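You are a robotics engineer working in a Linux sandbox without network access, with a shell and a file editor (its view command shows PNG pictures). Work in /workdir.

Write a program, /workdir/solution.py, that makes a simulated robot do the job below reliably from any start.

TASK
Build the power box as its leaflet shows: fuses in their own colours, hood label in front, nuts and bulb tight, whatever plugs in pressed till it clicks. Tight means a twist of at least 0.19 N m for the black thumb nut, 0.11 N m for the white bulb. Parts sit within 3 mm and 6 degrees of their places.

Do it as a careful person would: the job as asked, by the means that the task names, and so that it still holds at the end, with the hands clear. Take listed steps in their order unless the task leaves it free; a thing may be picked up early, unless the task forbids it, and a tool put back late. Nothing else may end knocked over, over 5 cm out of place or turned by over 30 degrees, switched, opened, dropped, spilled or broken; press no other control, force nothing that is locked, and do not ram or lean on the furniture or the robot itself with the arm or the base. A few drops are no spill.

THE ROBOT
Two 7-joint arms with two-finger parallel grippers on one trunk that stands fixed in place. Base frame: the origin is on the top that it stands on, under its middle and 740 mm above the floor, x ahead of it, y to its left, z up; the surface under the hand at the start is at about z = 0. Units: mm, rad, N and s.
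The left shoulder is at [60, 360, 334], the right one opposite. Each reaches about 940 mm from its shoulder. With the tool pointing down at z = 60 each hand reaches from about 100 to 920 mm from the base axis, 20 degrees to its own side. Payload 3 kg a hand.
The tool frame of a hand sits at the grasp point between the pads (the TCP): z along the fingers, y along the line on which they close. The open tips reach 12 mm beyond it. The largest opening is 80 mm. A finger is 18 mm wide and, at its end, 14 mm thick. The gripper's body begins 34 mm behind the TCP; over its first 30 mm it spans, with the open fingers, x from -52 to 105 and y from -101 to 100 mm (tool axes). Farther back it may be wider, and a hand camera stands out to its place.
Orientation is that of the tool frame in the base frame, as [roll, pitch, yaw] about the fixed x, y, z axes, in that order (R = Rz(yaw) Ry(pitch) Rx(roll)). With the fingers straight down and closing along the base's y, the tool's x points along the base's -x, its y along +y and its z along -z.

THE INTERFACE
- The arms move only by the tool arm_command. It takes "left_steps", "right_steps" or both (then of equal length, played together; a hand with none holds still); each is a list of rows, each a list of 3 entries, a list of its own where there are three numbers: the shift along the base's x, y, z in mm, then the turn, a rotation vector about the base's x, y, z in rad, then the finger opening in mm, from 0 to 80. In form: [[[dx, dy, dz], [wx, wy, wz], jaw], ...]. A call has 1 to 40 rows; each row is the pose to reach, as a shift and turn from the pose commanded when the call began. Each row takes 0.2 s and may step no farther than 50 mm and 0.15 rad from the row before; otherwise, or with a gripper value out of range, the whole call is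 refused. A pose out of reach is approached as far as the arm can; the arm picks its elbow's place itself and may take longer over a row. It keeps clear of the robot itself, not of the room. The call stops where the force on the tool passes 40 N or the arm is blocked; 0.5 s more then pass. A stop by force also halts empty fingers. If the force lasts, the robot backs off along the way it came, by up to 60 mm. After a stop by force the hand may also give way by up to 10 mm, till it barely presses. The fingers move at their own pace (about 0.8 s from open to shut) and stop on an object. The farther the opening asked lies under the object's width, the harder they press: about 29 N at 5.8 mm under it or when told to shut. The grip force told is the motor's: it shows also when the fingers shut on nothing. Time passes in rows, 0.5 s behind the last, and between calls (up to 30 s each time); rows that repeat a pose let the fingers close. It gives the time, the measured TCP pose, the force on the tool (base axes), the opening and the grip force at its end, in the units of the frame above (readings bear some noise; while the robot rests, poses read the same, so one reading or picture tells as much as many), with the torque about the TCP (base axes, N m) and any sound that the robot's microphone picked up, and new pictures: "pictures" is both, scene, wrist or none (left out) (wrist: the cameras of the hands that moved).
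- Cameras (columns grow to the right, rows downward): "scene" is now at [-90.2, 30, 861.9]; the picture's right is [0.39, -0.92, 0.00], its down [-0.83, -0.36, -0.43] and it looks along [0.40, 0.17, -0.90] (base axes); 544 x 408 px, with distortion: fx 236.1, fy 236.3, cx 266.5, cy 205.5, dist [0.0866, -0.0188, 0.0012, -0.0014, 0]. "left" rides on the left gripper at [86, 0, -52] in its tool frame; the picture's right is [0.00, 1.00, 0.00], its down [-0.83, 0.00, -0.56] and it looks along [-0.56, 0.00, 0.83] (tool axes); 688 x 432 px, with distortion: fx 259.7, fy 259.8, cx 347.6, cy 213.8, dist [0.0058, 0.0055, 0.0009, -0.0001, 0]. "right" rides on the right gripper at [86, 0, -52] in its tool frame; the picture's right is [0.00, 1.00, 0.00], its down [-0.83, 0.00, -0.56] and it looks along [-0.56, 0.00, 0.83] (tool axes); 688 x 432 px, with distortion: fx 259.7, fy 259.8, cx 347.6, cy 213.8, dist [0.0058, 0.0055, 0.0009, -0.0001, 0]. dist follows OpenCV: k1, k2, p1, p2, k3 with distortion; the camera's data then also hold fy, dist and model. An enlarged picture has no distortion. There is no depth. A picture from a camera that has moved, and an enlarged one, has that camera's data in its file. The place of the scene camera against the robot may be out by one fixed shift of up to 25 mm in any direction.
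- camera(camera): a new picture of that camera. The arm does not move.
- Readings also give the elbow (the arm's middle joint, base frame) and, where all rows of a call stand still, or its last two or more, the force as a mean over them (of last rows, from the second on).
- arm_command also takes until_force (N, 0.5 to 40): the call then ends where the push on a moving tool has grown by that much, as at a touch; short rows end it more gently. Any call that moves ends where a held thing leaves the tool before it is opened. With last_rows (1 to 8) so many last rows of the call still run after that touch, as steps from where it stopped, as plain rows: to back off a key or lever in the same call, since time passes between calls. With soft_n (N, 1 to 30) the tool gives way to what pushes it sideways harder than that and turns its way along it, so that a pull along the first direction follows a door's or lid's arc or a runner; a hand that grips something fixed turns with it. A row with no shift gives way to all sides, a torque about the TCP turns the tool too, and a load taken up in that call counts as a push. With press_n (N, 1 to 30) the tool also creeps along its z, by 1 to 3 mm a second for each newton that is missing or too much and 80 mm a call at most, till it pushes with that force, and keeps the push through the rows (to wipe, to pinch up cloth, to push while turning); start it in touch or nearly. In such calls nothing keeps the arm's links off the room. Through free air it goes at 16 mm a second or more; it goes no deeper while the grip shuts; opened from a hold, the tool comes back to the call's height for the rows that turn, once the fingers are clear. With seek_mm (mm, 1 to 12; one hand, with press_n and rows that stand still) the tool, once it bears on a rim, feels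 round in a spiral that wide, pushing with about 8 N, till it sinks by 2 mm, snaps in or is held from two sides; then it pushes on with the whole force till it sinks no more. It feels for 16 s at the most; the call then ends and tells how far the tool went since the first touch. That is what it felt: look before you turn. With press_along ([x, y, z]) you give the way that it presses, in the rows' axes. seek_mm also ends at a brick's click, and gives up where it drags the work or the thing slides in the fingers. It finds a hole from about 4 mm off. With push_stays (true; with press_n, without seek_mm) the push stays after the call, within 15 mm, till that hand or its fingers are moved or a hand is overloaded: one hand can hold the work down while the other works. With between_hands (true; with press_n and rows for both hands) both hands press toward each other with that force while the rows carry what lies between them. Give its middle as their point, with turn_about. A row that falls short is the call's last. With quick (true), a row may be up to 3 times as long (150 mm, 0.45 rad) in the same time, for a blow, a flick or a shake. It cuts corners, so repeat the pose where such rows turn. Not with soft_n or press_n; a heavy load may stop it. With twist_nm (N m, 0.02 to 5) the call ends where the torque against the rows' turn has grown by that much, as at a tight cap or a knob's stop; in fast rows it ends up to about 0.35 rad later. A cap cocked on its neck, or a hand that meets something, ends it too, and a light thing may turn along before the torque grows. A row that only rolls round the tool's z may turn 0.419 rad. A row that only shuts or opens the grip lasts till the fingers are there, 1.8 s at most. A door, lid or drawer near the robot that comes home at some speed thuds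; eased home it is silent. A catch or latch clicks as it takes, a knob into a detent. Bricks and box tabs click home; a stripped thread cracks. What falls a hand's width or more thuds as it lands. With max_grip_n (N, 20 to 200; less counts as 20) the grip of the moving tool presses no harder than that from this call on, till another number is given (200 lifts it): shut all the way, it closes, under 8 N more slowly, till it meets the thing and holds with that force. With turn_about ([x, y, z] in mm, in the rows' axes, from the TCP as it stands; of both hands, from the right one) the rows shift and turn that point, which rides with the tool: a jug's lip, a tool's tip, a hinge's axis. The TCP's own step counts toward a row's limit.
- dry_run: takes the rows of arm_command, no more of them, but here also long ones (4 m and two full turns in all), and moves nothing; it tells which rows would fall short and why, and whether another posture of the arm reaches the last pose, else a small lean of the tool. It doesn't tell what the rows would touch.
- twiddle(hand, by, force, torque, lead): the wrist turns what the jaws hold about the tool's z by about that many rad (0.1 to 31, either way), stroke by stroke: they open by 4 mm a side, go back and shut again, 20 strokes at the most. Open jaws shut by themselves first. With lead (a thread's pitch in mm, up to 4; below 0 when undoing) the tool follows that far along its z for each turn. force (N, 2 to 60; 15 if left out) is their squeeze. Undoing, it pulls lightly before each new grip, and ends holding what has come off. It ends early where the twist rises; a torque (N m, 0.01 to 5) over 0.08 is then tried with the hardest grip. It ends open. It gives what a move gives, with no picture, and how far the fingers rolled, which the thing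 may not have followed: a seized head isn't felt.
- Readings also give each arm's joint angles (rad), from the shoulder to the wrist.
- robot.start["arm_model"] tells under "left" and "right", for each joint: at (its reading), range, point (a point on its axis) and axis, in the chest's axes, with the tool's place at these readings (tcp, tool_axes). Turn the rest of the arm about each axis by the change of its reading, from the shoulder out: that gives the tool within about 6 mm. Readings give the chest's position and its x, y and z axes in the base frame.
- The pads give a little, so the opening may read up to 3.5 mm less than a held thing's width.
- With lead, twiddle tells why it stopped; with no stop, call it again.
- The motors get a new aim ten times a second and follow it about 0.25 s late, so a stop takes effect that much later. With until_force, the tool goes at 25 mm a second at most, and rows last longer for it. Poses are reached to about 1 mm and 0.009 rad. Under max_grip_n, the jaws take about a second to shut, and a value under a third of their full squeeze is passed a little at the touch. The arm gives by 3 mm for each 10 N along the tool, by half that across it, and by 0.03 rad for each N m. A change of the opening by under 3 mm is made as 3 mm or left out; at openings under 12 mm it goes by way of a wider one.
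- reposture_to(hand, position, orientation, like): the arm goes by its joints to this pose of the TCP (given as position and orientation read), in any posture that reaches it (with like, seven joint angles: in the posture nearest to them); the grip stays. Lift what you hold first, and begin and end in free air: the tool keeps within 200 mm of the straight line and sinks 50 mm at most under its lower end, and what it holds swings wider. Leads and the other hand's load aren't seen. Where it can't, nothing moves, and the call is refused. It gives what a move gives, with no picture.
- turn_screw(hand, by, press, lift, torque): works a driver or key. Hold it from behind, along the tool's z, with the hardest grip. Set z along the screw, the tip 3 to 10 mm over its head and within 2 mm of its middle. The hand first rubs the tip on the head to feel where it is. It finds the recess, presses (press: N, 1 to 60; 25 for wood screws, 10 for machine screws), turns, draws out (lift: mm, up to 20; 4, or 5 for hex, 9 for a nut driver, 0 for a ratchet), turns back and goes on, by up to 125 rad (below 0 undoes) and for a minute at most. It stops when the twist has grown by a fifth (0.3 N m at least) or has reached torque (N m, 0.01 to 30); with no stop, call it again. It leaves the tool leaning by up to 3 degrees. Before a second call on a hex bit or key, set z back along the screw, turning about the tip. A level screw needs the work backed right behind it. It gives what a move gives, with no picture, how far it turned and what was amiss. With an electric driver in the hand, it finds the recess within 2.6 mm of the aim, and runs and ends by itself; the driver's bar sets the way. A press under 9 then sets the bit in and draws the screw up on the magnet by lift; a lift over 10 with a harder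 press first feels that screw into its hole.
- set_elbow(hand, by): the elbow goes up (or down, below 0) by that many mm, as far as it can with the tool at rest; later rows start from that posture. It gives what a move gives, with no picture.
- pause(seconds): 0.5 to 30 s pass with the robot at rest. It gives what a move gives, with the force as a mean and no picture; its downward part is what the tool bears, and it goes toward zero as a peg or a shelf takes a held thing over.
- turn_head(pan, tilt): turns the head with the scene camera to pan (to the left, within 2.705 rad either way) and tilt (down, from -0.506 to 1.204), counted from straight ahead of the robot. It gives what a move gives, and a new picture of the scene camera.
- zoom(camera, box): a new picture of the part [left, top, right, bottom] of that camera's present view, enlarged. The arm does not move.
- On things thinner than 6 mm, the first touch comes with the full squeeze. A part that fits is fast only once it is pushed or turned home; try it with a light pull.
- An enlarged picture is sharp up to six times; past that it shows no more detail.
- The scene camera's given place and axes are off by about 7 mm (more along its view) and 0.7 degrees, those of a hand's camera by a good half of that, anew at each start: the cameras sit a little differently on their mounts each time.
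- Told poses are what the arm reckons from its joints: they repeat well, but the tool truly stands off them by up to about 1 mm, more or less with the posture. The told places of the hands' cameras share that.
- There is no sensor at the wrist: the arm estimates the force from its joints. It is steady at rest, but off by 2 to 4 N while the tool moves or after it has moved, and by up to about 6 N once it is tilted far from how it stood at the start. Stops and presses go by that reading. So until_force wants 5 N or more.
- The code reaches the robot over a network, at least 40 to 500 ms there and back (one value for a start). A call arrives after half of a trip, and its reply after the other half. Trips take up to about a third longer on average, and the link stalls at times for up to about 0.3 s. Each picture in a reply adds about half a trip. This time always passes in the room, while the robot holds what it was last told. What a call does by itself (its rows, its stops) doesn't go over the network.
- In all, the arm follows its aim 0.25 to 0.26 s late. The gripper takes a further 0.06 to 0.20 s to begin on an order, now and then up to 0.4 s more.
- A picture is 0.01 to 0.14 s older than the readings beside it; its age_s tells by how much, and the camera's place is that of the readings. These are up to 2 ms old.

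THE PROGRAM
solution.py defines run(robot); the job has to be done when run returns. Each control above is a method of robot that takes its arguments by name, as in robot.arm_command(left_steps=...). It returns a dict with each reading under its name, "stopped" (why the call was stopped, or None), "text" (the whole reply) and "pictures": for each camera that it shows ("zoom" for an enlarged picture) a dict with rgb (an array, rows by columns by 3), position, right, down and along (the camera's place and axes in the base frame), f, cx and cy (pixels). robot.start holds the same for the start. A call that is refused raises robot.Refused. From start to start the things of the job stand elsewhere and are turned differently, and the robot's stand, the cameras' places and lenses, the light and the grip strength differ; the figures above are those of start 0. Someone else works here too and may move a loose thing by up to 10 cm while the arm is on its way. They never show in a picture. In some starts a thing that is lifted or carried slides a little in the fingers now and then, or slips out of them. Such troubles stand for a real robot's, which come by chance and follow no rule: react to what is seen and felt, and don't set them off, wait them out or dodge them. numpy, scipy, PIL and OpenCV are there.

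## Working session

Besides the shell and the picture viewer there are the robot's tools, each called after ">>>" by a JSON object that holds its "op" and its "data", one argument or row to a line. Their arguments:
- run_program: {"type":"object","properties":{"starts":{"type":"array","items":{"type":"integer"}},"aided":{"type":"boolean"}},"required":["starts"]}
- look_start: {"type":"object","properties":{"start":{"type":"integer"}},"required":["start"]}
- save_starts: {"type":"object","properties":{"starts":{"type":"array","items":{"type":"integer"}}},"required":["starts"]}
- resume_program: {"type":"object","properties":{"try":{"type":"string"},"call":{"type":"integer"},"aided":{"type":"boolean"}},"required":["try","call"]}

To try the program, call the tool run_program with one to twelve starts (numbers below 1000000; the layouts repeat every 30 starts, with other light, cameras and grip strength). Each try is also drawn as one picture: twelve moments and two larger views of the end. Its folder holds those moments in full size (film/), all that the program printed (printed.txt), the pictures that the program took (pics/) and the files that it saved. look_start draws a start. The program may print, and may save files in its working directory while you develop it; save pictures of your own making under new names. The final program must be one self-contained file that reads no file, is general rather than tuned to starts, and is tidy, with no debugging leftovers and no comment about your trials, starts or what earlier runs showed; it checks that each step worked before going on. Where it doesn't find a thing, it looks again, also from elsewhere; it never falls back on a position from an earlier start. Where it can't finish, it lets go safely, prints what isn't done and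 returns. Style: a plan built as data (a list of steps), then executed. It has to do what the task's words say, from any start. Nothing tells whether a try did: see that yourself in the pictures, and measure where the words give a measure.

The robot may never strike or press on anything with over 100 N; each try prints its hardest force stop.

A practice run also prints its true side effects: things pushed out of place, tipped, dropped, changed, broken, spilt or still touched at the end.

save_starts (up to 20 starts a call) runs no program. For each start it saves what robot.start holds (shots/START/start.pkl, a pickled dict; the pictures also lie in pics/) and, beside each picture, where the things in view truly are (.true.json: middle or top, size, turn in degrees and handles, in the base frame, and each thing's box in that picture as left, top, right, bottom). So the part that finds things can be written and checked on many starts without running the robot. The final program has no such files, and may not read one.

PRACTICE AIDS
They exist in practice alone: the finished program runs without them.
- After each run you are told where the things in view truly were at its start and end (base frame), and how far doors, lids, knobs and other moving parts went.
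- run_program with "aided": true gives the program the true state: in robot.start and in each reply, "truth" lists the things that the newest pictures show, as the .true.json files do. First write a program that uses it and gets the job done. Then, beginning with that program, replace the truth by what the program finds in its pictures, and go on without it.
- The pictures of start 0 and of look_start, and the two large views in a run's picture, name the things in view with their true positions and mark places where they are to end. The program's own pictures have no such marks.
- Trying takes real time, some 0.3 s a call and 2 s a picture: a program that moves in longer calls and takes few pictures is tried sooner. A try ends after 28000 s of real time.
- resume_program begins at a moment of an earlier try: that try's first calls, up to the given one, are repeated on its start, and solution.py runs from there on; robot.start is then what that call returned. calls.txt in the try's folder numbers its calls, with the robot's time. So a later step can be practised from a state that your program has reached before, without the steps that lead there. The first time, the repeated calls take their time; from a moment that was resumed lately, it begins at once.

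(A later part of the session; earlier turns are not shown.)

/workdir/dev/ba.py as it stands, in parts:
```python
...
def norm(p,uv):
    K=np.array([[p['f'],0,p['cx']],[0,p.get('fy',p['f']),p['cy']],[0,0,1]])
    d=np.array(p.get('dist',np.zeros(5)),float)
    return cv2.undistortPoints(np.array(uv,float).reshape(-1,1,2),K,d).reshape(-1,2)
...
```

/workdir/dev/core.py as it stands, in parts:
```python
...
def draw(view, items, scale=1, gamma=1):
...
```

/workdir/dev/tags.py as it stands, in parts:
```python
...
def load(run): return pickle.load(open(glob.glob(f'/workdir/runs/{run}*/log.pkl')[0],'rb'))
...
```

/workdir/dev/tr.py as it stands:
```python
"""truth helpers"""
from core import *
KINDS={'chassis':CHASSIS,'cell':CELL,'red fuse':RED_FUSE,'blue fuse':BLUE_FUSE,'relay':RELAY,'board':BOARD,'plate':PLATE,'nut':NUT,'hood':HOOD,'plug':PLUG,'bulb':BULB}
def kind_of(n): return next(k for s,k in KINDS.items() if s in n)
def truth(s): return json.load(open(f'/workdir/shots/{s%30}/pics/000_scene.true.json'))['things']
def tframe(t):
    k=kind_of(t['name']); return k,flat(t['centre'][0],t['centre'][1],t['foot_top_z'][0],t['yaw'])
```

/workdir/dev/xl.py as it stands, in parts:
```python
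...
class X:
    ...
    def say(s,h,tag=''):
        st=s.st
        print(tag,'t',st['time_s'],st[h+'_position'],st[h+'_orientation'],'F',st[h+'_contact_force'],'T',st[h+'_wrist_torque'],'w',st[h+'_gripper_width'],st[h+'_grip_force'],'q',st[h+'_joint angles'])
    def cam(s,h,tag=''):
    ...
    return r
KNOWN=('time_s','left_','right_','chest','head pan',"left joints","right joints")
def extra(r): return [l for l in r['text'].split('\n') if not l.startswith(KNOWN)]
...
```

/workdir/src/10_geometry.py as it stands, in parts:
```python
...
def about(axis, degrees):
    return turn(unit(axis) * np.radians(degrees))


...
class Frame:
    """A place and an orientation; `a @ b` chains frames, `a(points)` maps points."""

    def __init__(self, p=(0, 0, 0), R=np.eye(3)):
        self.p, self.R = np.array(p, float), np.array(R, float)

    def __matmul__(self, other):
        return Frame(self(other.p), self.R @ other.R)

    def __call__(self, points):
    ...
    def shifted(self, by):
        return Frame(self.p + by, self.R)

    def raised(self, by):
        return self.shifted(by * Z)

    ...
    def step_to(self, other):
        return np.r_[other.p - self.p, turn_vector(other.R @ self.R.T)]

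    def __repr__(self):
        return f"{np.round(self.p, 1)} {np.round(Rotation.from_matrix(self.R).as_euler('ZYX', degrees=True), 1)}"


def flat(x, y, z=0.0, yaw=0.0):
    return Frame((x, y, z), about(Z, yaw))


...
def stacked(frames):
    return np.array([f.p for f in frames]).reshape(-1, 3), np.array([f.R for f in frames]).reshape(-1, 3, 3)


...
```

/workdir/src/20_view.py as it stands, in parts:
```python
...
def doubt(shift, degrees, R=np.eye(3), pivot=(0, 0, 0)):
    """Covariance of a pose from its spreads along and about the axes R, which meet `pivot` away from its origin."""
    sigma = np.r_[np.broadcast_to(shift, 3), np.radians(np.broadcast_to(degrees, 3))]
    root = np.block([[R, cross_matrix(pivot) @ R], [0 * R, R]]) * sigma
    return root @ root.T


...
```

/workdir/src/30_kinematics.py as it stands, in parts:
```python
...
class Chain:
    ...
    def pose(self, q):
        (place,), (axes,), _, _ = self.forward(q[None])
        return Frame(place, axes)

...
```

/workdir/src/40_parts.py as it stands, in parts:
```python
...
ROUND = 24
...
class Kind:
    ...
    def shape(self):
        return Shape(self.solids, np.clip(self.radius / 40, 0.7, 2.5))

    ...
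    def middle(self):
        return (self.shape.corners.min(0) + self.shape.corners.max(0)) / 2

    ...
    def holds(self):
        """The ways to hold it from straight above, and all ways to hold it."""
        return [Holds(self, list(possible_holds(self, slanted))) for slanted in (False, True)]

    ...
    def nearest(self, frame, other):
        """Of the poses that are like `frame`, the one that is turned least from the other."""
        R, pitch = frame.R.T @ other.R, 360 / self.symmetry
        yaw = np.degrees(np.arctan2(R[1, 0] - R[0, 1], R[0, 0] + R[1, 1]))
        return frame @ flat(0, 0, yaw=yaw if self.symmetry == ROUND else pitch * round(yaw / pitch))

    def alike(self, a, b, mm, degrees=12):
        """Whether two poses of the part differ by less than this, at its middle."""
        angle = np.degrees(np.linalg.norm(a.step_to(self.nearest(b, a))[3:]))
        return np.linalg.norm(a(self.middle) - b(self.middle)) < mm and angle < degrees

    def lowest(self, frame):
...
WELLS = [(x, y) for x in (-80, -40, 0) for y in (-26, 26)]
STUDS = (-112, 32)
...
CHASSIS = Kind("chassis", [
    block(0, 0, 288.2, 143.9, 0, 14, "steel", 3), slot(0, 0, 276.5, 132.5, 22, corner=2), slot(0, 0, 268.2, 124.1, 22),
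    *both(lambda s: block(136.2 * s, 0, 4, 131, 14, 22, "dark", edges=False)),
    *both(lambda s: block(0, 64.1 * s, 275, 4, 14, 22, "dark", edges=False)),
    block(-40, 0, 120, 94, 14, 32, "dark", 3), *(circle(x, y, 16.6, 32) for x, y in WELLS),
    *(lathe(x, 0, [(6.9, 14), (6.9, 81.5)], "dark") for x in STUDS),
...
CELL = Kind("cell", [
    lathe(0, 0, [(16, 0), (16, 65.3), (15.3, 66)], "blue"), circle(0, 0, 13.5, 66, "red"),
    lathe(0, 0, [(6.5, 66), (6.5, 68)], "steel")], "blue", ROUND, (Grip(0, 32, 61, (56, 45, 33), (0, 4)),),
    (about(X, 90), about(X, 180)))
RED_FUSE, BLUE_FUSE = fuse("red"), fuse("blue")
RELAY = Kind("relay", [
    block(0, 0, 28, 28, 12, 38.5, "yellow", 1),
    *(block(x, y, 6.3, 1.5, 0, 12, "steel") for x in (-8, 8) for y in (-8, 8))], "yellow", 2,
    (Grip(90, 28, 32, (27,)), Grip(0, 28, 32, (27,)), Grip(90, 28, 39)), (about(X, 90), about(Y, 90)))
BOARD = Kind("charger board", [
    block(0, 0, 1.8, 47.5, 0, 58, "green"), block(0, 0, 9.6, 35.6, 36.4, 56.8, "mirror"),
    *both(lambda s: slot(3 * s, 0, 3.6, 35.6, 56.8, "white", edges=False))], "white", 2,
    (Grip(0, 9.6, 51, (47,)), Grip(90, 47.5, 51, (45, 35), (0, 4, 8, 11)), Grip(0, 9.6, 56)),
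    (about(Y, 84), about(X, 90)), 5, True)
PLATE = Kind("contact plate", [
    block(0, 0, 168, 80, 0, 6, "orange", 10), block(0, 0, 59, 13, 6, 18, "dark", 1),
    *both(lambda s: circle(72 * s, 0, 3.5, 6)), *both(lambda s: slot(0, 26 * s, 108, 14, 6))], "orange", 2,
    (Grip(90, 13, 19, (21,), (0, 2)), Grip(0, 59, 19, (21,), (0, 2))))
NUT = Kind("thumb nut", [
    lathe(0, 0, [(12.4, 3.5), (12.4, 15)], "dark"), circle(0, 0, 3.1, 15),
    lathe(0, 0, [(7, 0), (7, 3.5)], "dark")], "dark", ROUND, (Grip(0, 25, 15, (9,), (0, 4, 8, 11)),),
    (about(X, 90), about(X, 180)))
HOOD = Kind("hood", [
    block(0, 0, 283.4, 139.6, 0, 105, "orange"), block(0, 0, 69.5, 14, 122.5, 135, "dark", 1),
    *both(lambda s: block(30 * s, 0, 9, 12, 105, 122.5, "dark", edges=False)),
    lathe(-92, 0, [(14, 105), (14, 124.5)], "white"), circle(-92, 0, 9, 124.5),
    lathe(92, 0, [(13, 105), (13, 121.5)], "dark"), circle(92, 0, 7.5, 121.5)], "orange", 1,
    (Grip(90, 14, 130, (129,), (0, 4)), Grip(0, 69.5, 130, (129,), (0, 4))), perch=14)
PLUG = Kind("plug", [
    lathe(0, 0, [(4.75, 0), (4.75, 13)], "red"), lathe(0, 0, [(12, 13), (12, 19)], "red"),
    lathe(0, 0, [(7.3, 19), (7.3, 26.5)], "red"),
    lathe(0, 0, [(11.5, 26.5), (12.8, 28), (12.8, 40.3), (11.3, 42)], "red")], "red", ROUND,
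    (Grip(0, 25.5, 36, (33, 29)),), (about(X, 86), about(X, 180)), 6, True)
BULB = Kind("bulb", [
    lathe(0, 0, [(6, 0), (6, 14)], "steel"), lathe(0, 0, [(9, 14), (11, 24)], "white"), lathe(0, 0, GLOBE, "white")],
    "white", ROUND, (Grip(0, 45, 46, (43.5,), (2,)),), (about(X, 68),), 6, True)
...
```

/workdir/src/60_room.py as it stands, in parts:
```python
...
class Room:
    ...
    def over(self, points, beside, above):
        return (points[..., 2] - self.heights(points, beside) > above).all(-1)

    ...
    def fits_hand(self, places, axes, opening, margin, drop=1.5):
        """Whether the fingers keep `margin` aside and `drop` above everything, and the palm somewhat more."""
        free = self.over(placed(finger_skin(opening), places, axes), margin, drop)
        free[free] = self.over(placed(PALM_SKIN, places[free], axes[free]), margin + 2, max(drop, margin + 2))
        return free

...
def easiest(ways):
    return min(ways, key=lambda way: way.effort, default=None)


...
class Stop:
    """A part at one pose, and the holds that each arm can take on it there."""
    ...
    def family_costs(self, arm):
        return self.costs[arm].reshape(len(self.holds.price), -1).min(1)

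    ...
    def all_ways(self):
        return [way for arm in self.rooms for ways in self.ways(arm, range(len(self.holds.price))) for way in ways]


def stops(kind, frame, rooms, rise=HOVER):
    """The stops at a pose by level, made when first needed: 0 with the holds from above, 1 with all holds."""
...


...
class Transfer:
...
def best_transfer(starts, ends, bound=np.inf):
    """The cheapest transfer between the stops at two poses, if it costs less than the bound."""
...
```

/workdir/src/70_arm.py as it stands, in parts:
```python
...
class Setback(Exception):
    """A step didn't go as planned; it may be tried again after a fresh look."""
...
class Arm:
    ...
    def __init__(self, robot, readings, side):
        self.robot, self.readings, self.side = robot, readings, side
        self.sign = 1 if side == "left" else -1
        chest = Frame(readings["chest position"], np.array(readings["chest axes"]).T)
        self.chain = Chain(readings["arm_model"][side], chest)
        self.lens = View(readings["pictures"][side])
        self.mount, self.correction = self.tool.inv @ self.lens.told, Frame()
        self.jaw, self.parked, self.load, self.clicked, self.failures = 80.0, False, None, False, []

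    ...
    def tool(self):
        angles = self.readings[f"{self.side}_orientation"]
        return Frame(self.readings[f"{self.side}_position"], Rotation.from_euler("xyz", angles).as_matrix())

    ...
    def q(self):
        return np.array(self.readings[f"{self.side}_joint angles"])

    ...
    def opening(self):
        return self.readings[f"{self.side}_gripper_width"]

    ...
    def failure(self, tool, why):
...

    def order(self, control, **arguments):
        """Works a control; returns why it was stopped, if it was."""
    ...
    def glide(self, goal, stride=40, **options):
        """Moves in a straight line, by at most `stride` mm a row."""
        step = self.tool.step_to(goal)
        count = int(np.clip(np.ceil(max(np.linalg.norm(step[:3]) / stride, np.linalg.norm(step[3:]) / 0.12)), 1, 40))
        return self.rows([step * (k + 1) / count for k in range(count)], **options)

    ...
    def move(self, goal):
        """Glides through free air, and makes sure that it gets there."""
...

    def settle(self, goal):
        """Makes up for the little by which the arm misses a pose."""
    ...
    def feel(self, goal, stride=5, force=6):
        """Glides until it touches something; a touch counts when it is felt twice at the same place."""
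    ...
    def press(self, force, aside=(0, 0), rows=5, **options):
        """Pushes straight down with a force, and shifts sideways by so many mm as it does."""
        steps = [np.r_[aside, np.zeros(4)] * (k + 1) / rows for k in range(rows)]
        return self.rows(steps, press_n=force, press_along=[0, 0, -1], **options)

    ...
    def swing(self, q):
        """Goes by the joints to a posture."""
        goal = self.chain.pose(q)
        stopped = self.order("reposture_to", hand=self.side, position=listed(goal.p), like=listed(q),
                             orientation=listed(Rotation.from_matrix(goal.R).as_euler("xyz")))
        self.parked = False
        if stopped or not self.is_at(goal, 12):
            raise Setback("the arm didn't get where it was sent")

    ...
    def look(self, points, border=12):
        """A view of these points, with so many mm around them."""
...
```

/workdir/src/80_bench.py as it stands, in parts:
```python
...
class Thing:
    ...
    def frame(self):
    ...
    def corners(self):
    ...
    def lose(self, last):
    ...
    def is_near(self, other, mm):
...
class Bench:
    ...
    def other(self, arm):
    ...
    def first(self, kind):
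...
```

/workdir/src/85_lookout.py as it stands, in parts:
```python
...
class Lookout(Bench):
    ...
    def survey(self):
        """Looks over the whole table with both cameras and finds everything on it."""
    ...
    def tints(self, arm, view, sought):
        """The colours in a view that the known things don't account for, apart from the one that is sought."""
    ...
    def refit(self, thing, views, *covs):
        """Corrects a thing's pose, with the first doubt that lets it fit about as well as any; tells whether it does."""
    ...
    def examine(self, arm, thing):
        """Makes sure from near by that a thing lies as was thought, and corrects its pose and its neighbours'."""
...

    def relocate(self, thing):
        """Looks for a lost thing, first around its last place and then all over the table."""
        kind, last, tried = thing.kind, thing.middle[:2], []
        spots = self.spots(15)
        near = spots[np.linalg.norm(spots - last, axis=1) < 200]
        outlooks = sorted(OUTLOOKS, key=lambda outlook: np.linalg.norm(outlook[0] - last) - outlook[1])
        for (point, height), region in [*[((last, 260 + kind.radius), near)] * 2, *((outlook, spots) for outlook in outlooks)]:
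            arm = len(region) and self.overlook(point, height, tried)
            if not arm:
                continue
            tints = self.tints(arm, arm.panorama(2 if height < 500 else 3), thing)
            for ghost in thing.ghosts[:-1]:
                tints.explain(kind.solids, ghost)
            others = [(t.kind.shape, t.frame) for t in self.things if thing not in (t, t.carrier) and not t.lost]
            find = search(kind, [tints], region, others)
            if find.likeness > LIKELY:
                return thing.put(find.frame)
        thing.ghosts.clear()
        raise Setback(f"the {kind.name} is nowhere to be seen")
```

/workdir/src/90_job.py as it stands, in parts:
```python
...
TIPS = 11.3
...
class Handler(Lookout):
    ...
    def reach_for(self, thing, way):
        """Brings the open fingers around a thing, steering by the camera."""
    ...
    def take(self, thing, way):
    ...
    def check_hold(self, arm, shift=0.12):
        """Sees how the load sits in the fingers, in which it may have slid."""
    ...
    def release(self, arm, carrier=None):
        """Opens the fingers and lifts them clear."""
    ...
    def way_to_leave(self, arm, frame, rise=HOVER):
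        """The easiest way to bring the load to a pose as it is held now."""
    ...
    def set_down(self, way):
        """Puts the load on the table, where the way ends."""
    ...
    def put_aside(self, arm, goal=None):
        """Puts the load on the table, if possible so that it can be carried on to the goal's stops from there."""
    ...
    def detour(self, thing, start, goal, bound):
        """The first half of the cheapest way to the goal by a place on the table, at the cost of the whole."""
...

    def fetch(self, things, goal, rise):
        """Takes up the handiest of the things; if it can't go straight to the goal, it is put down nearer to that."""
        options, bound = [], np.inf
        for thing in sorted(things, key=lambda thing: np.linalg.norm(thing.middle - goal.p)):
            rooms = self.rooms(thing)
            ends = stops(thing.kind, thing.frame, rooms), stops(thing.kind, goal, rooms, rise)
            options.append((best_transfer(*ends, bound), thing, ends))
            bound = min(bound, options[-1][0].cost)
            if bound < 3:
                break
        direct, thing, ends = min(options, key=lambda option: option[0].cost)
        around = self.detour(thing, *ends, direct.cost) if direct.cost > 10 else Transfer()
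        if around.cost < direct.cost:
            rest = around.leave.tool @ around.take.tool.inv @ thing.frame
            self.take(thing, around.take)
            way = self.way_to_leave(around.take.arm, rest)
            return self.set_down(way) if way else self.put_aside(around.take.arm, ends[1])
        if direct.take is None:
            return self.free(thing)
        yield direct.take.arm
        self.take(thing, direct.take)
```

```bash
cd /workdir && python - <<'E'
s=open('src/90_job.py').read()
i=s.index('    def fetch(self')
s=s[:i]+'''    def touch(self, thing):
        """Brings the shut fingers down on top of a thing; returns their arm."""
        def top():
            return np.r_[thing.middle[:2], thing.corners[:, 2].max()]

        leans = [(about(Z, yaw) @ about(Y, 180 + pitch), pitch) for pitch in (0, 20, -20, 40, -40) for yaw in range(0, 360, 15)]
        tools = [Frame(top() - R @ (7 * np.sign(R[2, 0]) * -bool(pitch), 0, TIPS), R) for R, pitch in leans]
        prices = [abs(pitch) / 10 for _, pitch in leans]
        way = easiest([way for arm in self.arms for way in self.ways(arm, tools, prices, 0, thing, HOVER)])
        if way is None:
            thing.lose(thing.frame)
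            raise Setback(f"the {thing.kind.name} is out of reach")
        arm, planned = way.arm, top()
        self.go(way, HOVER)
        if not thing.carrier:
            self.examine(arm, thing)
        self.refit(thing, [arm.look(thing.corners)], doubt(1.5, 1))
        goal = way.tool.shifted(top() - planned)
        arm.move(goal.raised(12))
        arm.feel(goal.raised(-6), 3)
        return arm

    def free(self, thing):
        """Slides a thing that the fingers can't get around to where there is more room."""
        def crowding(shift):
            stop = Stop(thing.kind.holds[1], thing.frame.shifted(shift), rooms)
            return min(stop.family_costs(arm).min() for arm in rooms)

        arm, rooms = self.touch(thing), self.rooms(thing)
        room, skin, shares = rooms[arm], thing.frame(thing.kind.skin), np.linspace(0.15, 1, 7)[:, None]
        shifts = [length * about(Z, bearing)[:, 0] for length in (30, 55) for bearing in range(0, 360, 30)]
        shifts = [shift for shift in shifts if room.over(skin + (shares * shift)[:, None], 1.5, -3).all()
                  and np.isfinite(room.crowding(arm.tool.p + shares * shift, np.tile(arm.tool.R, (7, 1, 1)), 0)).all()]
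        if shifts:
            shift = min(shifts, key=crowding)
            arm.press(6, rows=2)
            arm.press(6, shift[:2], rows=14)
            thing.put(thing.frame.shifted(shift))
        arm.move(arm.tool.raised(HOVER))
        self.examine(arm, thing)


# ---------------------------------------------------------------------------
# The job
# ---------------------------------------------------------------------------

@dataclass(frozen=True)
class Step:
    """One part goes into its seat in the host's frame; `mouth` mm above the seat it meets the rim.

    It may have to click home, or be screwed down a thread of some `pitch` and tightened with a `twist` in N m.
    One that `covers` its host hides it from the camera on the way."""
    name: str
    part: Kind
    host: Kind
    seat: Frame
    mouth: float
    clicks: bool = False
    pitch: float = 0
    twist: float = 0
    covers: bool = False

    @property
    def rise(self):
        """How far above its seat the part is clear of the host."""
        return max(HOVER, self.host.shape.corners[:, 2].max() + 15 - self.seat.p[2])


PLAN = [
    *(Step(f"cell {k + 1} into its well", CELL, CHASSIS, flat(x, y, 14), 18) for k, (x, y) in enumerate(WELLS)),
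    Step("red fuse into the red holder", RED_FUSE, CHASSIS, flat(78, -42, 18), 12, clicks=True),
    Step("blue fuse into the blue holder", BLUE_FUSE, CHASSIS, flat(78, 42, 18), 12, clicks=True),
    Step("relay into its socket", RELAY, CHASSIS, flat(78, 0, 18), 12, clicks=True),
    Step("charger board into its slot", BOARD, CHASSIS, flat(119.1, 0, 14), 16, clicks=True),
    Step("contact plate over the studs", PLATE, CHASSIS, flat(-40, 0, 82), 18.5),
    *(Step(f"thumb nut {k + 1} onto its stud", NUT, CHASSIS, flat(x, 0, 88), 12.5, pitch=1, twist=0.27)
      for k, x in enumerate(STUDS)),
    Step("hood on, label in front", HOOD, CHASSIS, flat(0, 0, 14), 8, clicks=True, covers=True),
    Step("plug into MAIN", PLUG, HOOD, flat(92, 0, 107), 14.5, clicks=True),
    Step("bulb into LAMP", BULB, HOOD, flat(-92, 0, 108), 16.5, pitch=3, twist=0.17)]

PUSHES = (16, 24, 30, 30)
MOVES_PER_STEP = 30


class Builder(Handler):
    """Carries out steps, each move chosen from how things stand."""

    def __init__(self, robot):
        super().__init__(robot)
        self.built, self.clicked = [], []

    def seat(self, step):
        return self.first(step.host).frame @ step.seat

    def goal(self, step, thing):
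        return stops(step.part, self.seat(step), self.rooms(thing), step.rise)

    def sits(self, step, thing, proud=0):
        """Whether a thing is in the step's seat, or at most `proud` mm straight above it."""
        seat = self.seat(step)
        return step.part.alike(seat.raised(np.clip((thing.frame.p - seat.p)[2], 0, proud)), thing.frame, 2.8, 6)

    def carry_out(self, step):
        """Works at a step until it is done; tells whether it is."""
        for _ in range(MOVES_PER_STEP):
            try:
                if self.advance(step):
                    return True
            except Setback as setback:
                print(f"{step.name}: {setback}")
        return False

    def advance(self, step):
        """Makes the next move toward a step; tells whether that has finished it."""
        host = self.first(step.host)
        spare = [thing for thing in self.things if thing.kind is step.part and thing not in self.built]
        for thing in (host, *spare):
            if thing.lost:
                self.relocate(thing)
                if thing is not host and self.sits(step, thing, step.mouth - 2):
                    thing.put(thing.frame, host)
        thing = next((thing for thing in spare if thing.carrier), None)
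        if thing is None:
            self.fetch(step, spare)
        elif thing.carrier is host:
            self.finish(step, thing)
        else:
            self.deliver(step, thing)
        return thing in self.built

    def fetch(self, step, spare):
        """Takes up the handiest spare part; one that can't go straight to its seat is put down where it can."""
        options, bound = [], np.inf
        for thing in sorted(spare, key=lambda thing: np.linalg.norm(thing.middle - self.seat(step).p)):
            ends = stops(step.part, thing.frame, self.rooms(thing)), self.goal(step, thing)
            options.append((best_transfer(*ends, bound), thing, ends))
            bound = min(bound, options[-1][0].cost)
            if bound < 3:
                break
        direct, thing, ends = min(options, key=lambda option: option[0].cost)
        around = self.detour(thing, *ends, direct.cost) if direct.cost > 10 else Transfer()
        if around.cost < direct.cost:
            arm, rest = around.take.arm, around.leave.tool @ around.take.tool.inv @ thing.frame
            self.take(thing, around.take)
            way = self.way_to_leave(arm, rest)
            self.set_down(way) if way else self.put_aside(arm, ends[1])
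        elif direct.take:
            if step.covers:
                self.go(direct.leave, HOVER)
                self.check_host(direct.leave.arm, self.first(step.host))
            self.take(thing, direct.take)
        else:
            self.free(thing)

    def check_host(self, arm, host):
        spreads = ((2, 2, 1), (0.3, 0.3, 0.7)), ((12, 12, 1.5), (0.3, 0.3, 5))
        if not self.refit(host, [arm.look(host.corners)], *(doubt(*spread) for spread in spreads)):
            host.lose(host.frame)
            raise Setback(f"the {host.kind.name} isn't where it was")

    def deliver(self, step, thing):
        """Brings the part in the hand into its seat, and presses it home unless it is to be screwed."""
        arm, host = thing.carrier, self.first(step.host)
        way = self.way_to_leave(arm, self.seat(step), step.rise)
        if way is None or way.cost > 25:
            return self.put_aside(arm, self.goal(step, thing))
        seat = host.frame.inv @ way.tool @ thing.local
        self.go(way, step.rise)
        if not self.check_hold(arm):
            self.put_aside(arm, self.goal(step, thing))
            raise Setback(f"the {step.part.name} had shifted in the fingers")
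        if not step.covers:
            self.check_host(arm, host)
        tool = host.frame @ seat @ thing.local.inv
        if not (PALM_KIND.alike(tool, way.tool, 15, 6) and self.room(arm).fits_hand(*stacked([tool]), way.jaw, 1, 0)[0]):
            raise Setback("the way in isn't as planned")
        arm.clicked = False
        if not self.enter(step, arm, host, seat):
            arm.failures.append(way.tool)
            self.put_aside(arm, self.goal(step, thing))
            raise Setback(f"the {step.part.name} didn't go in")
        if not step.twist:
            self.push_home(step, arm, thing, host.frame @ seat @ thing.local.inv)
        self.release(arm, host)
        self.inspect(step, arm, thing)

    def enter(self, step, arm, host, seat):
        """Lowers the load past the rim of its seat, feeling for the way in if need be; tells whether it is in."""
        def above(height):
            return (host.frame @ seat).raised(height) @ arm.load.local.inv

        def is_under(height):
            return arm.tool.p[2] < above(height).p[2]

        arm.move(above(step.rise))
        for seek in (0, 3, 5):
            if arm.feel(above(step.mouth + 3), 10, 8) and not is_under(step.mouth + 5):
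                break
            if not step.covers:
                place = host.frame @ seat
                self.refit(host, [arm.look(place(step.part.shape.corners))],
                           doubt((1, 1, 0.5), (0.2, 0.2, 0.3), pivot=place.p - host.frame.p))
            arm.settle(above(step.mouth + 2.5))
            arm.feel(above(-2))
            if seek and not is_under(step.mouth - 2):
                arm.press(10, seek_mm=seek)
            if is_under(step.mouth - 2):
                return True
            arm.move(arm.tool.raised(5))
            self.check_hold(arm)
        return False

    def push_home(self, step, arm, thing, over):
        """Pushes down, harder and harder until the click if there is one, keeping the tool over a pose."""
        for force in PUSHES if step.clicks else (8,):
            if not arm.clicked:
                arm.press(force, np.clip(over.p - arm.tool.p, -1, 1)[:2])
        if arm.clicked:
            self.clicked.append(thing)

    def inspect(self, step, arm, thing):
        """Looks whether a part that the fingers have just left is in its seat, or at least on the way in."""
        host = self.first(step.host)
        if thing in self.clicked:
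            return thing.put(step.part.nearest(self.seat(step), thing.frame), host)
        view = arm.look(thing.corners, 25)
        self.refit(host, [view], doubt((1, 1, 0.5), (0.2, 0.2, 0.3), pivot=thing.frame.p - host.frame.p))
        if not self.refit(thing, [view], doubt(0.7, 0.7), doubt(2.5, 3)):
            thing.lose(thing.frame)
        elif not self.sits(step, thing, step.mouth - 2):
            thing.put(thing.frame)

    def finish(self, step, thing):
        """Screws a part down or pushes it home where that is still to do, and makes sure that it sits."""
        if step.twist:
            self.screw(step, thing)
        elif thing not in self.clicked and (step.clicks or not self.sits(step, thing)):
            arm = self.touch(thing)
            arm.clicked = False
            self.push_home(step, arm, thing, arm.tool)
            arm.move(arm.tool.raised(HOVER))
            self.inspect(step, arm, thing)
        if thing.lost or not self.sits(step, thing):
            thing.local, thing.carrier = thing.frame, None
            raise Setback(f"the {step.part.name} doesn't sit as it should")
        thing.put(step.part.nearest(self.seat(step), thing.frame), thing.carrier)
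        self.built.append(thing)

    def screw(self, step, thing):
        """Turns a part down its thread from straight above until it is tight."""
        ways = Stop(step.part.holds[0], thing.frame, self.rooms(thing)).all_ways()
        if not ways:
            raise Setback(f"there is no room to turn the {step.part.name}")
        way = min(ways, key=lambda way: way.effort + roll_cost(way, ways))
        arm, hold = way.arm, thing.frame.inv @ way.tool
        self.reach_for(thing, way)
        for _ in range(8):
            turns = np.clip((thing.frame.p - self.seat(step).p)[2] / step.pitch + 1, 1, 2.5 / step.pitch)
            stopped = arm.order("twiddle", hand=arm.side, by=2 * np.pi * max(turns, 1), force=12, torque=step.twist, lead=0.5)
            arm.jaw = min(arm.opening, 80)
            self.refit(thing, [arm.look(thing.corners)], doubt((0.7, 0.7, 2), 0.7))
            if stopped:
                break
            upright = Frame(thing.frame.p, self.seat(step).R)
            arm.settle(step.part.nearest(upright, arm.tool @ hold.inv) @ hold)
        arm.move(arm.tool.raised(HOVER))
        if "twist" not in stopped:
            raise arm.failure(way.tool, f"the {step.part.name} didn't get tight")
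        self.inspect(step, arm, thing)

    def let_go(self):
        """Leaves both hands empty and clear of everything."""
        for arm, _ in itertools.product(self.arms, range(3)):
            try:
                if arm.load:
                    self.put_aside(arm)
            except Setback as setback:
                print(f"letting go: {setback}")
        for arm in self.arms:
            if not arm.parked and not arm.load:
                arm.glide(arm.tool.raised(HOVER))


def roll_cost(way, ways):
    """The mean cost of the poses that the tool passes when it rolls a quarter turn to either side."""
    near = [other.cost for other in ways if other.arm is way.arm and other.tool.R[:, 0] @ way.tool.R[:, 0] > -0.1]
    return (sum(near) + 12 * (ROUND // 2 + 1 - len(near))) / (ROUND // 2 + 1)


def run(robot):
    builder, todo = Builder(robot), list(PLAN)
    try:
        builder.survey()
        while todo and builder.carry_out(todo[0]):
            print(f"done: {todo.pop(0).name}")
    finally:
        builder.let_go()
        for step in todo:
            print(f"NOT DONE: {step.name}")
'''
s=s.replace('''        if not (PALM_KIND.alike(tool, way.tool, 15, 6) and self.room(arm).fits_hand(*stacked([tool]), way.jaw, 1, 0)[0]):''',
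'''        if not (tool.is_near(way.tool, 15, 6) and self.room(arm).fits_hand(*stacked([tool]), way.jaw, 1, 0)[0]):''')
open('src/90_job.py','w').write(s)
def sub(path, old, new, count=1):
    s=open(path).read(); assert old in s, (path, old); open(path,'w').write(s.replace(old,new,count))
sub('src/10_geometry.py','''    def __repr__(self):
        return f"{np.round(self.p, 1)} {np.round(Rotation.from_matrix(self.R).as_euler('ZYX', degrees=True), 1)}"
''','''    def is_near(self, other, mm, degrees):
        step = self.step_to(other)
        return np.linalg.norm(step[:3]) < mm and np.linalg.norm(step[3:]) < np.radians(degrees)
''')
sub('src/70_arm.py','''        step = self.tool.step_to(goal)
        return np.linalg.norm(step[:3]) < mm and np.linalg.norm(step[3:]) < 0.05
''','''        return self.tool.is_near(goal, mm, 3)
''')
sub('src/40_parts.py','''        angle = np.degrees(np.linalg.norm(a.step_to(self.nearest(b, a))[3:]))
        return np.linalg.norm(a(self.middle) - b(self.middle)) < mm and angle < degrees
''','''        return (a @ Frame(self.middle)).is_near(self.nearest(b, a) @ Frame(self.middle), mm, degrees)
''')
E
cat >> dev/core.py <<'E'
Frame.__repr__=lambda self: f"{np.round(self.p, 1)} {np.round(Rotation.from_matrix(self.R).as_euler('ZYX', degrees=True), 1)}"
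E
cat > dev/harness.py <<'E'
"""development harness: logs calls, saves / restores state"""
from tr import *
import core, time, gzip, copyreg, io, builtins, traceback
KN={k.name:k for k in vars(core).values() if isinstance(k,Kind)}
D=np.array([1,1,1,57.3,57.3,57.3])
class Spy:
    def __init__(s,robot,n0=0):
        s._r=robot; s.n=n0; s.start=robot.start; s.Refused=robot.Refused; s.log=open('log.txt','w',buffering=1); G['spy']=s
    def __getattr__(s,name):
        f=getattr(s._r,name)
        def call(**k):
            s.n+=1
            a={x:(y if 'steps' not in x else '%dx(%.1f %.1f %.1f r%.1f j%.0f)'%(len(y),*y[-1][0],57.3*np.linalg.norm(y[-1][1]),y[-1][2])) for x,y in k.items() if x not in('like','orientation','position','press_along')}
            try: r=f(**k)
            except s.Refused as e: log(s.n,name,a,k.get('position'),'REFUSED',e); raise
            side=k.get('hand') or ('left' if 'left_steps' in k else 'right')
            if name!='zoom' and side+'_position' in r:
                known=('time_s','left_','right_','chest','head ','left joints','right joints','stops so far')
                rest=[l.replace("stopped: the force on the tool changed by as much as was asked; the commanded pose now lies on the row's line, as far along as the tool got",'touch') for l in r['text'].split('\n') if l and not l.startswith(known)]
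                log(s.n,name[:6],side[0],' '.join(str(y) if 'steps' in x else f'{x}={y:.3g}' for x,y in a.items() if x!='hand'),'-> t',r['time_s'],*r[side+'_position'],'F',*r[side+'_contact_force'],'w',r[side+'_gripper_width'],r[side+'_grip_force'],*rest,
                    *(['Tz',r[side+'_wrist_torque'][2],'q',*r[side+'_joint angles']] if name in('twiddle','reposture_to') else []))
            return r
        return call
G={}
def log(*a):
    if 'spy' in G: print(*a,file=G['spy'].log)
    elif G.get('echo'): print(*a)
class Pk(pickle.Pickler):
    def persistent_id(s,o):
        if isinstance(o,Kind) and o.name in KN: return o.name
        if isinstance(o,Spy): return 'spy'
        if isinstance(o,np.ndarray) and o.ndim==3 and o.dtype==np.uint8: return 'rgb'
class Un(pickle.Unpickler):
    def persistent_load(s,p): return G.get('spy') if p=='spy' else None if p=='rgb' else KN[p]
def save(b,name):
    with gzip.open(f'state_{name}.pkl','wb',1) as f: Pk(f).dump((G['spy'].n,b))
    log('== state',name,'call',G['spy'].n)
def restore(robot,path):
    spy=Spy(robot) if robot else None; n,b=Un(gzip.open(path)).load()
    if spy: spy.n=n
    return b
def snap(view,items,label):
    if 'spy' in G: os.makedirs('s',exist_ok=True); cv2.imwrite('s%04d_%s.jpg'%(G['spy'].n,label.replace(' ','')),draw(view,items),[1,85])
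def wrap(cls,name):
    def deco(g):
        f=getattr(cls,name); setattr(cls,name,lambda *a,**k:g(f,*a,**k))
    return deco
def keep(name,obj):
    if 'spy' in G and G.get('keep'):
        with gzip.open('k%04d_%s.pkl'%(G['spy'].n,name.replace(' ','')),'wb',1) as f: pickle.dump(obj,f)
@wrap(Lookout,'refit')
def _(f,b,t,views,*covs):
    old=t.frame; G['fits']=[]; ok=f(b,t,views,*covs); who=sys._getframe(2).f_code.co_name
    log('   fit',who,t.kind.name,' '.join('%.2f'%x.support for x in G['fits']),'n%d'%G['fits'][0].shown,np.round(np.r_[t.frame(t.kind.middle)-old(t.kind.middle),old.step_to(t.frame)[3:]*57.3],1),'' if ok else 'FAILED')
    if who!='examine': snap(views[-1],[(t.kind.shape,t.frame if ok else G['fits'][-1].frame)],who+'_'+t.kind.name)
    return ok
@wrap(Lookout,'fit')
def _(f,*a):
    r=f(*a); G.setdefault('fits',[]).append(r); return r
_search=core.search
def search_(kind,tints,spots,others,expected=(),rounds=3):
    top=not G.get('in'); G['in']=True
    try: r=_search(kind,tints,spots,others,expected,rounds)
    finally: G['in']=not top
    if top:
        log('   search',kind.name,'%.2f'%r.likeness,'bonus',r.bonus,r.frame, np.round(expected[0][0].step_to(kind.nearest(r.frame,expected[0][0]))*D,1) if expected else '')
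        if len(tints)==1: snap(tints[0].view,[(kind.shape,r.frame)],'search_'+kind.name)
    return r
core.search=search_
for cls,names in ((Handler,'take set_down put_aside touch free'),(Builder,'deliver screw'),(Lookout,'relocate')):
    for name in names.split():
        @wrap(cls,name)
        def _(f,b,*a,name=name):
            log('--',name,*['%s cost %.1f jaw %.0f %s'%(x.arm.side,x.cost,x.jaw,x.tool) if isinstance(x,Way) else '%s %s'%(x.kind.name,x.frame) if isinstance(x,Thing) else '' for x in a],'cpu %.0f'%time.process_time()); return f(b,*a)
@wrap(Builder,'advance')
def _(f,b,step):
    if 'spy' in G: save(b,'%04d'%G['spy'].n)
    try: return f(b,step)
    except Setback as e: log('!! SETBACK',e); raise
def finish(b,stop=len(PLAN)):
    t0=time.time()
    try:
        while len(b.built)<stop and b.carry_out(PLAN[len(b.built)]): log('==== done',PLAN[len(b.built)-1].name)
    except Exception: traceback.print_exc(limit=-4); log(traceback.format_exc())
    b.let_go(); print('built',len(b.built),'calls',G['spy'].n,'cpu %.0f'%time.process_time())
def whole(robot,stop=len(PLAN)):
    b=Builder(Spy(robot)); b.survey(); finish(b,stop)
def resume(robot,path,stop=len(PLAN)): finish(restore(robot,path),stop)
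E
cat > solution.py <<'E'
import sys; sys.path.insert(0,'/workdir/dev')
from harness import *
def run(robot): whole(robot)
E
cd dev && python -c "import harness; print(harness.Builder)" && python - <<'E'
from harness import *
st=pickle.load(open('/workdir/shots/0/start.pkl','rb'))
class F: start=st
b=Builder(F); print([a.chain.pose(PARKED) for a in b.arms])
E
```

```text
<class 'core.Builder'>
[[-278.   824.5  391.6] [-54.   -0.5 180. ], [-278.  -824.4  391.5] [ 53.9  -0.5 180. ]]
```

>>> {"op": "run_program", "data": {
  "starts": [6]
}}

```text
start 6: the program ran to its end; ended at 382 s after 261 calls; force stops 0; side effects: bb cell is still touched; picture: runs/030_start6/film.png
truly, at the start (base frame, mm): power box chassis middle [312.0, 78.0, 51.0], turned -92.0 degrees; large blue cell middle [166.0, 91.0, 34.0], turned 48.0 degrees; large blue cell middle [136.0, -80.0, 34.0], turned 129.0 degrees; large blue cell middle [109.0, -218.0, 34.0], turned 75.0 degrees; large blue cell middle [49.0, -115.0, 34.0], turned 56.0 degrees; large blue cell middle [517.0, -337.0, 34.0], turned -159.0 degrees; large blue cell middle [283.0, -196.0, 34.0], turned 116.0 degrees; contact plate middle [460.0, 248.0, 9.0], turned -89.0 degrees; red fuse middle [469.0, -6.0, 25.0], turned -93.0 degrees; blue fuse middle [465.0, -66.0, 25.0], turned -93.0 degrees; yellow relay middle [551.0, -159.0, 20.0], turned -132.0 degrees; charger board middle [459.0, -174.0, 34.0], turned -93.0 degrees; black thumb nut middle [434.0, 107.0, 8.0], turned -42.0 degrees; black thumb nut middle [454.0, 56.0, 8.0], turned -81.0 degrees; orange hood middle [273.0, 470.0, 68.0], turned -86.0 degrees; red isolator plug middle [456.0, -225.0, 27.0], turned -93.0 degrees
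truly, at the end (base frame, mm): power box chassis middle [312.0, 78.0, 51.0], turned -92.0 degrees; large blue cell middle [288.0, 158.0, 48.0], turned 56.0 degrees; large blue cell middle [340.0, 158.0, 48.0], turned -172.0 degrees; large blue cell middle [109.0, -218.0, 34.0], turned 75.0 degrees; large blue cell middle [156.0, -59.0, 140.0], turned 56.0 degrees; large blue cell middle [339.0, 117.0, 48.0], turned -92.0 degrees; large blue cell middle [287.0, 118.0, 48.0], turned -51.0 degrees; contact plate middle [460.0, 248.0, 9.0], turned -89.0 degrees; red fuse middle [469.0, -6.0, 25.0], turned -93.0 degrees; blue fuse middle [465.0, -66.0, 25.0], turned -93.0 degrees; yellow relay middle [551.0, -159.0, 20.0], turned -132.0 degrees; charger board middle [459.0, -174.0, 34.0], turned -93.0 degrees; black thumb nut middle [434.0, 107.0, 8.0], turned -42.0 degrees; black thumb nut middle [454.0, 56.0, 8.0], turned -81.0 degrees; orange hood middle [273.0, 470.0, 68.0], turned -86.0 degrees; white bulb middle [342.0, -287.0, 39.0], turned -115.0 degrees
ing moved)
cell 5 into its well: the robot refused a move (it found no way there; nothing moved)
cell 5 into its well: the robot refused a move (it found no way there; nothing moved)
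cell 5 into its well: the robot refused a move (it found no way there; nothing moved)
cell 5 into its well: the robot refused a move (it found no way there; nothing moved)
cell 5 into its well: the robot refused a move (it found no way there; nothing moved)
cell 5 into its well: the robot refused a move (it found no way there; nothing moved)
cell 5 into its well: the robot refused a move (it found no way there; nothing moved)
cell 5 into its well: the robot refused a move (it found no way there; nothing moved)
cell 5 into its well: the robot refused a move (it found no way there; nothing moved)
cell 5 into its well: the robot refused a move (it found no way there; nothing moved)
cell 5 into its well: the robot refused a move (it found no way there; nothing moved)
cell 5 into its well: the robot refused a move (it found no way there; nothing moved)
cell 5 into its well: the robot refused a move (it found no way there; nothing moved)
cell 5 into its well: the robot refused a move (it found no way there; nothing moved)
cell 5 into its well: the robot refused a move (it found no way there; nothing moved)
cell 5 into its well: the robot refused a move (it found no way there; nothing moved)
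cell 5 into its well: the robot refused a move (it found no way there; nothing moved)
cell 5 into its well: the robot refused a move (it found no way there; nothing moved)
cell 5 into its well: the robot refused a move (it found no way there; nothing moved)
cell 5 into its well: the robot refused a move (it found no way there; nothing moved)
cell 5 into its well: the robot refused a move (it found no way there; nothing moved)
cell 5 into its well: the robot refused a move (it found no way there; nothing moved)
cell 5 into its well: the robot refused a move (it found no way there; nothing moved)
cell 5 into its well: the robot refused a move (it found no way there; nothing moved)
cell 5 into its well: the robot refused a move (it found no way there; nothing moved)
cell 5 into its well: the robot refused a move (it found no way there; nothing moved)
letting go: the robot refused a move (it found no way there; nothing moved)
letting go: the robot refused a move (it found no way there; nothing moved)
letting go: the robot refused a move (it found no way there; nothing moved)
built 4 calls 261 cpu 80
```

```bash
cd /workdir/runs/030_start6 && grep -n "" log.txt | sed -n '28,75p' | cut -c1-210; echo ...; grep -n -A32 "done cell 4" log.txt | cut -c1-230
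```

```text
28:   search blue fuse 0.52 bonus 0.08 [465.2 -63.    7.6] [-93.1   0.8   0.5] 
29:   search thumb nut 0.76 bonus 0.08 [432.9 109.8   0. ] [97.3  0.  -0.1] 
30:   search thumb nut 0.74 bonus 0.08 [453.1  58.2   0. ] [30.  -0.1  0. ] 
31:== state 0034 call 34
32:-- take cell [163.8  93.6  -0.4] [-25.9  -0.1   0.1] right cost 0.1 jaw 38 [163.6  93.5  60.6] [-130.9    0.1 -179.9] cpu 30
33:35 repost l  -> t 58.5 321.1 782.2 435.9 F 1.0 0.7 0.1 w 15.8 0.0 Tz 0.07 q -0.319 -0.003 -0.712 1.761 0.035 1.686 0.08
34:36 repost l  -> t 62.4 -277.8 824.5 391.1 F 2.4 1.5 1.1 w 15.8 0.0 Tz 0.12 q -2.033 0.051 -0.168 1.852 0.005 1.25 -0.005
35:37 arm_co l 1x(-0.1 0.0 0.5 r0.2 j16) -> t 63.4 -278.3 824.4 392.3 F 2.3 1.3 1.0 w 15.8 0.0
36:38 repost r  -> t 66.8 163.3 94.0 110.6 F 0.4 0.8 2.3 w 16.3 0.1 Tz -0.14 q 1.213 0.183 0.126 2.519 -0.061 0.438 0.538
37:39 arm_co r 1x(0.0 0.0 0.0 r0.0 j38) -> t 68.2 163.5 93.9 110.3 F 0.6 1.0 1.9 w 38.2 0.0
38:40 arm_co r 1x(0.1 -0.4 0.3 r0.1 j38) -> t 69.2 163.9 92.7 110.3 F 0.9 0.6 1.6 w 38.2 0.1
39:   fit examine chassis 0.66 n956 [ 2.4 -2.  -3.1 -0.4 -0.1 -0.2] 
40:   search cell 0.68 bonus 0.08 [168.5  91.3  -2.1] [110.7   0.5   0. ] [ 4.7 -2.3 -1.7 -0.5  0.  -0. ]
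41:42 arm_co r 1x(4.4 -0.9 0.0 r0.6 j38) -> t 71.3 168.4 92.5 110.4 F 0.0 2.0 -0.5 w 38.2 0.1
42:43 arm_co r 1x(-0.1 -0.7 -29.5 r0.4 j38) -> t 72.4 167.9 91.3 81.1 F -1.5 -0.7 2.5 w 38.2 0.1
43:   fit reach_for cell 0.59 n949 [-0.4 -0.   0.9  0.4  0.1 -0. ] 
44:45 arm_co r 1x(0.1 0.3 0.7 r0.5 j38) -> t 74.0 167.7 91.4 81.8 F -1.9 -0.6 0.6 w 38.2 0.0
45:46 arm_co r 1x(0.3 0.2 0.0 r0.4 j38) -> t 75.0 167.9 91.9 81.8 F -1.0 -0.3 0.8 w 38.2 0.1
46:47 arm_co r 1x(0.1 -0.3 0.0 r0.3 j38) -> t 76.0 168.0 91.9 81.8 F -1.0 -0.2 0.9 w 38.2 0.0
47:48 arm_co r 3x(0.0 -0.3 -22.0 r0.3 j38) until_force=8 -> t 77.8 168.5 91.5 59.7 F -2.1 0.1 1.5 w 38.2 0.1
48:49 arm_co r 1x(-0.5 0.1 0.1 r0.5 j38) -> t 78.9 167.9 91.1 59.9 F -2.6 -0.5 1.2 w 38.2 0.2
49:50 arm_co r 1x(0.1 0.5 -0.1 r0.3 j38) -> t 79.9 168.2 92.0 60.0 F -2.6 0.1 0.5 w 38.2 0.1
50:51 arm_co r 1x(-0.2 -0.4 -0.2 r0.3 j38) -> t 80.9 168.6 91.8 59.9 F -1.1 1.0 1.7 w 38.2 0.1
51:52 arm_co r 1x(0.0 0.0 0.0 r0.0 j0) -> t 82.3 168.2 91.6 60.1 F -1.2 0.7 1.8 w 31.4 33.7
52:   fit check_hold cell 0.71 0.71 0.71 n432 [ 0.7 -0.1  0.1  0.2  0.1  0.1] 
53:54 arm_co r 2x(0.0 0.0 50.0 r0.0 j0) -> t 84.2 168.1 91.5 110.0 F -1.0 0.7 0.7 w 31.4 33.6
54:== state 0054 call 54
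55:-- deliver  cell [168.7  91.3  48.8] [-25.9   0.1   0.1] cpu 31
56:55 repost r  -> t 86.0 290.2 158.9 175.4 F -0.8 -0.3 -0.8 w 31.4 33.7 Tz -0.09 q 1.038 0.276 0.117 2.143 -0.058 0.735 0.178
57:56 arm_co r 1x(-0.3 -0.4 -0.4 r0.3 j0) -> t 87.0 290.0 158.9 174.5 F -1.2 0.1 0.0 w 31.4 33.8
58:   fit check_hold cell 0.68 0.68 0.68 n425 [ 0.2 -0.4 -0.1 -0.3  0.  -0. ] 
59:   fit check_host chassis 0.71 0.71 n1153 [-0.7 -0.3  0.7  0.1 -0.1  0.1] 
60:59 arm_co r 1x(-1.2 -0.6 1.4 r0.7 j0) -> t 89.5 288.3 157.2 176.3 F -0.2 -1.6 0.4 w 31.4 33.7
61:60 arm_co r 9x(0.5 1.1 -80.9 r0.4 j0) until_force=8 -> t 93.5 288.7 158.7 95.2 F -1.4 -0.7 0.1 w 31.4 33.9
62:   fit enter chassis 0.79 n370 [ 0.4  0.   0.2 -0.1  0.1 -0. ] 
63:62 arm_co r 1x(0.6 -0.3 -0.2 r0.4 j0) -> t 95.1 288.7 158.8 94.9 F -0.6 -0.7 0.6 w 31.4 34.2
64:63 arm_co r 1x(0.6 -0.4 0.1 r0.3 j0) -> t 96.1 290.1 158.0 95.4 F -1.0 0.4 0.5 w 31.4 33.5
65:64 arm_co r 1x(-0.8 0.4 -0.4 r0.3 j0) -> t 97.2 289.0 158.6 94.3 F 0.1 -0.7 0.4 w 31.4 34.6
66:65 arm_co r 5x(0.3 -0.2 -21.8 r0.6 j0) until_force=6 -> t 99.1 289.7 159.1 81.0 F -0.3 -0.4 0.3 w 31.2 34.0 stopped in row 5 (right hand): the force on the tool changed by as much as was asked; the commanded
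67:66 arm_co r 2x(-0.4 -0.7 -8.5 r0.4 j0) until_force=6 -> t 100.3 289.7 158.4 80.8 F 0.0 0.8 0.0 w 31.2 33.6 stopped in row 2 (right hand): the force on the tool changed by as much as was asked; the commanded 
68:67 arm_co r 5x(-0.4 -0.0 0.0 r0.0 j0) press_n=8 -> t 102.2 289.6 158.5 80.8 F 1.1 -0.8 6.3 w 31.2 34.3
69:68 arm_co r 1x(0.0 0.0 0.0 r0.0 j38) -> t 104.2 289.6 158.4 80.7 F -0.1 0.5 0.0 w 37.2 0.1
70:69 arm_co r 1x(0.0 0.0 40.0 r0.0 j38) -> t 105.3 289.0 157.9 116.9 F -1.0 -0.8 0.3 w 37.2 0.1
71:   fit inspect chassis 0.79 n546 [-0.3  0.5  0.1 -0.   0.1 -0. ] 
72:   fit inspect cell 0.65 0.71 n402 [-1.4 -2.  -5.6 -1.1  0.9  1.5] 
73:== state 0070 call 70
74:==== done cell 1 into its well
75:== state 0070 call 70
...
212:==== done cell 4 into its well
213-== state 0183 call 183
214--- take cell [  48.4 -117.2   -1.5] [-148.    -0.     0.1] right cost 0.7 jaw 38 [  48.4 -117.1   54.5] [ 152.    -7.4 -179.9] cpu 49
215-!! SETBACK there is no clear way
216-== state 0183 call 183
217--- take cell [  48.4 -117.2   -1.5] [-148.    -0.     0.1] right cost 0.8 jaw 38 [  48.4 -117.1   54.5] [-43.    7.4 180. ] cpu 52
218-184 repost r  -> t 296.4 301.4 14.1 239.6 F -1.4 -2.6 -0.8 w 37.2 0.0 Tz 0.01 q 1.14 -0.232 -0.34 2.742 -1.365 0.047 0.714
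219-185 repost r  -> t 299.2 48.3 -117.2 104.7 F -1.2 -0.1 0.6 w 37.2 0.1 Tz -0.12 q 1.443 0.047 -0.056 2.752 -2.738 -0.295 1.758
220-186 arm_co r 1x(0.1 0.1 -0.2 r0.2 j38) -> t 300.2 48.3 -117.1 104.7 F -1.0 0.1 1.3 w 37.2 0.0
221-   search cell 0.68 bonus 0.1 [  50.1 -109.5   -2.3] [-149.5    0.4   -0.3] [ 1.7  7.7 -0.7  0.5 -0.2  0. ]
222-188 arm_co r 1x(1.6 7.1 0.0 r0.7 j38) -> t 302.3 50.0 -110.3 104.7 F -0.9 1.1 0.8 w 37.2 0.1
223-189 arm_co r 1x(-0.1 0.3 -29.0 r0.2 j38) -> t 303.3 49.8 -109.7 74.8 F -0.5 -1.0 0.2 w 37.2 0.0
224-   fit reach_for cell 0.67 n937 [ 0.3 -0.5  0.4  0.1  0.2  0. ] 
225-191 arm_co r 1x(0.5 -0.8 1.4 r0.6 j38) -> t 304.9 50.1 -110.3 76.2 F -0.6 -0.5 -0.5 w 37.2 0.1
226-192 arm_co r 1x(0.2 -0.2 -0.0 r0.3 j38) -> t 305.9 50.2 -110.4 76.2 F -2.0 -0.9 -1.2 w 37.2 0.0
227-193 arm_co r 3x(0.1 -0.1 -22.0 r0.5 j38) until_force=8 -> t 307.8 50.4 -110.8 55.3 F -2.8 -0.3 -0.3 w 37.2 0.0
228-194 arm_co r 1x(-0.1 0.3 -1.1 r0.3 j38) -> t 308.8 50.1 -110.0 54.1 F -3.0 -0.5 0.3 w 37.2 0.0
229-195 arm_co r 1x(0.2 -0.5 0.1 r0.4 j38) -> t 309.8 50.4 -110.5 53.8 F -2.6 -0.4 0.7 w 37.2 0.0
230-196 arm_co r 1x(-0.1 -0.0 0.4 r0.4 j38) -> t 310.8 50.4 -110.8 53.6 F -2.3 -0.2 0.8 w 37.2 0.0
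231-197 arm_co r 1x(0.0 0.0 0.0 r0.0 j0) -> t 312.1 50.4 -110.7 53.7 F -2.5 -0.2 0.9 w 31.2 33.7
232-   fit check_hold cell 0.72 0.72 0.73 n435 [ 0.6 -0.3  0.3 -0.1 -0.1 -0.1] 
233-199 arm_co r 2x(0.0 0.0 50.0 r0.0 j0) -> t 314.0 51.1 -110.8 104.4 F -1.6 -0.8 -1.4 w 31.2 34.6
234-== state 0199 call 199
235--- deliver  cell [  51.9 -110.5   49.2] [-148.2    0.5   -0.2] cpu 54
236-200 reposture_to {'hand': 'right'} [340.25530762536107, 7.623812549640036, 209.24770185609236] REFUSED it found no way there; nothing moved
237-201 arm_co r 1x(21.2 0.0 21.2 r0.0 j0) -> t 316.0 72.7 -111.4 125.5 F -0.8 -1.5 -0.9 w 31.2 33.5
238-!! SETBACK the robot refused a move (it found no way there; nothing moved)
239-== state 0201 call 201
240--- deliver  cell [  73.5 -110.9   70.3] [-148.2    0.5   -0.3] cpu 54
241-202 reposture_to {'hand': 'right'} [283.4290536096214, 97.80940686901624, 234.33381982443456] REFUSED it found no way there; nothing moved
242-203 arm_co r 1x(21.2 21.2 0.0 r0.0 j0) -> t 318.1 93.2 -90.1 125.0 F -0.6 0.5 -0.4 w 31.2 34.1
243-!! SETBACK the robot refused a move (it found no way there; nothing moved)
244-== state 0203 call 203
```

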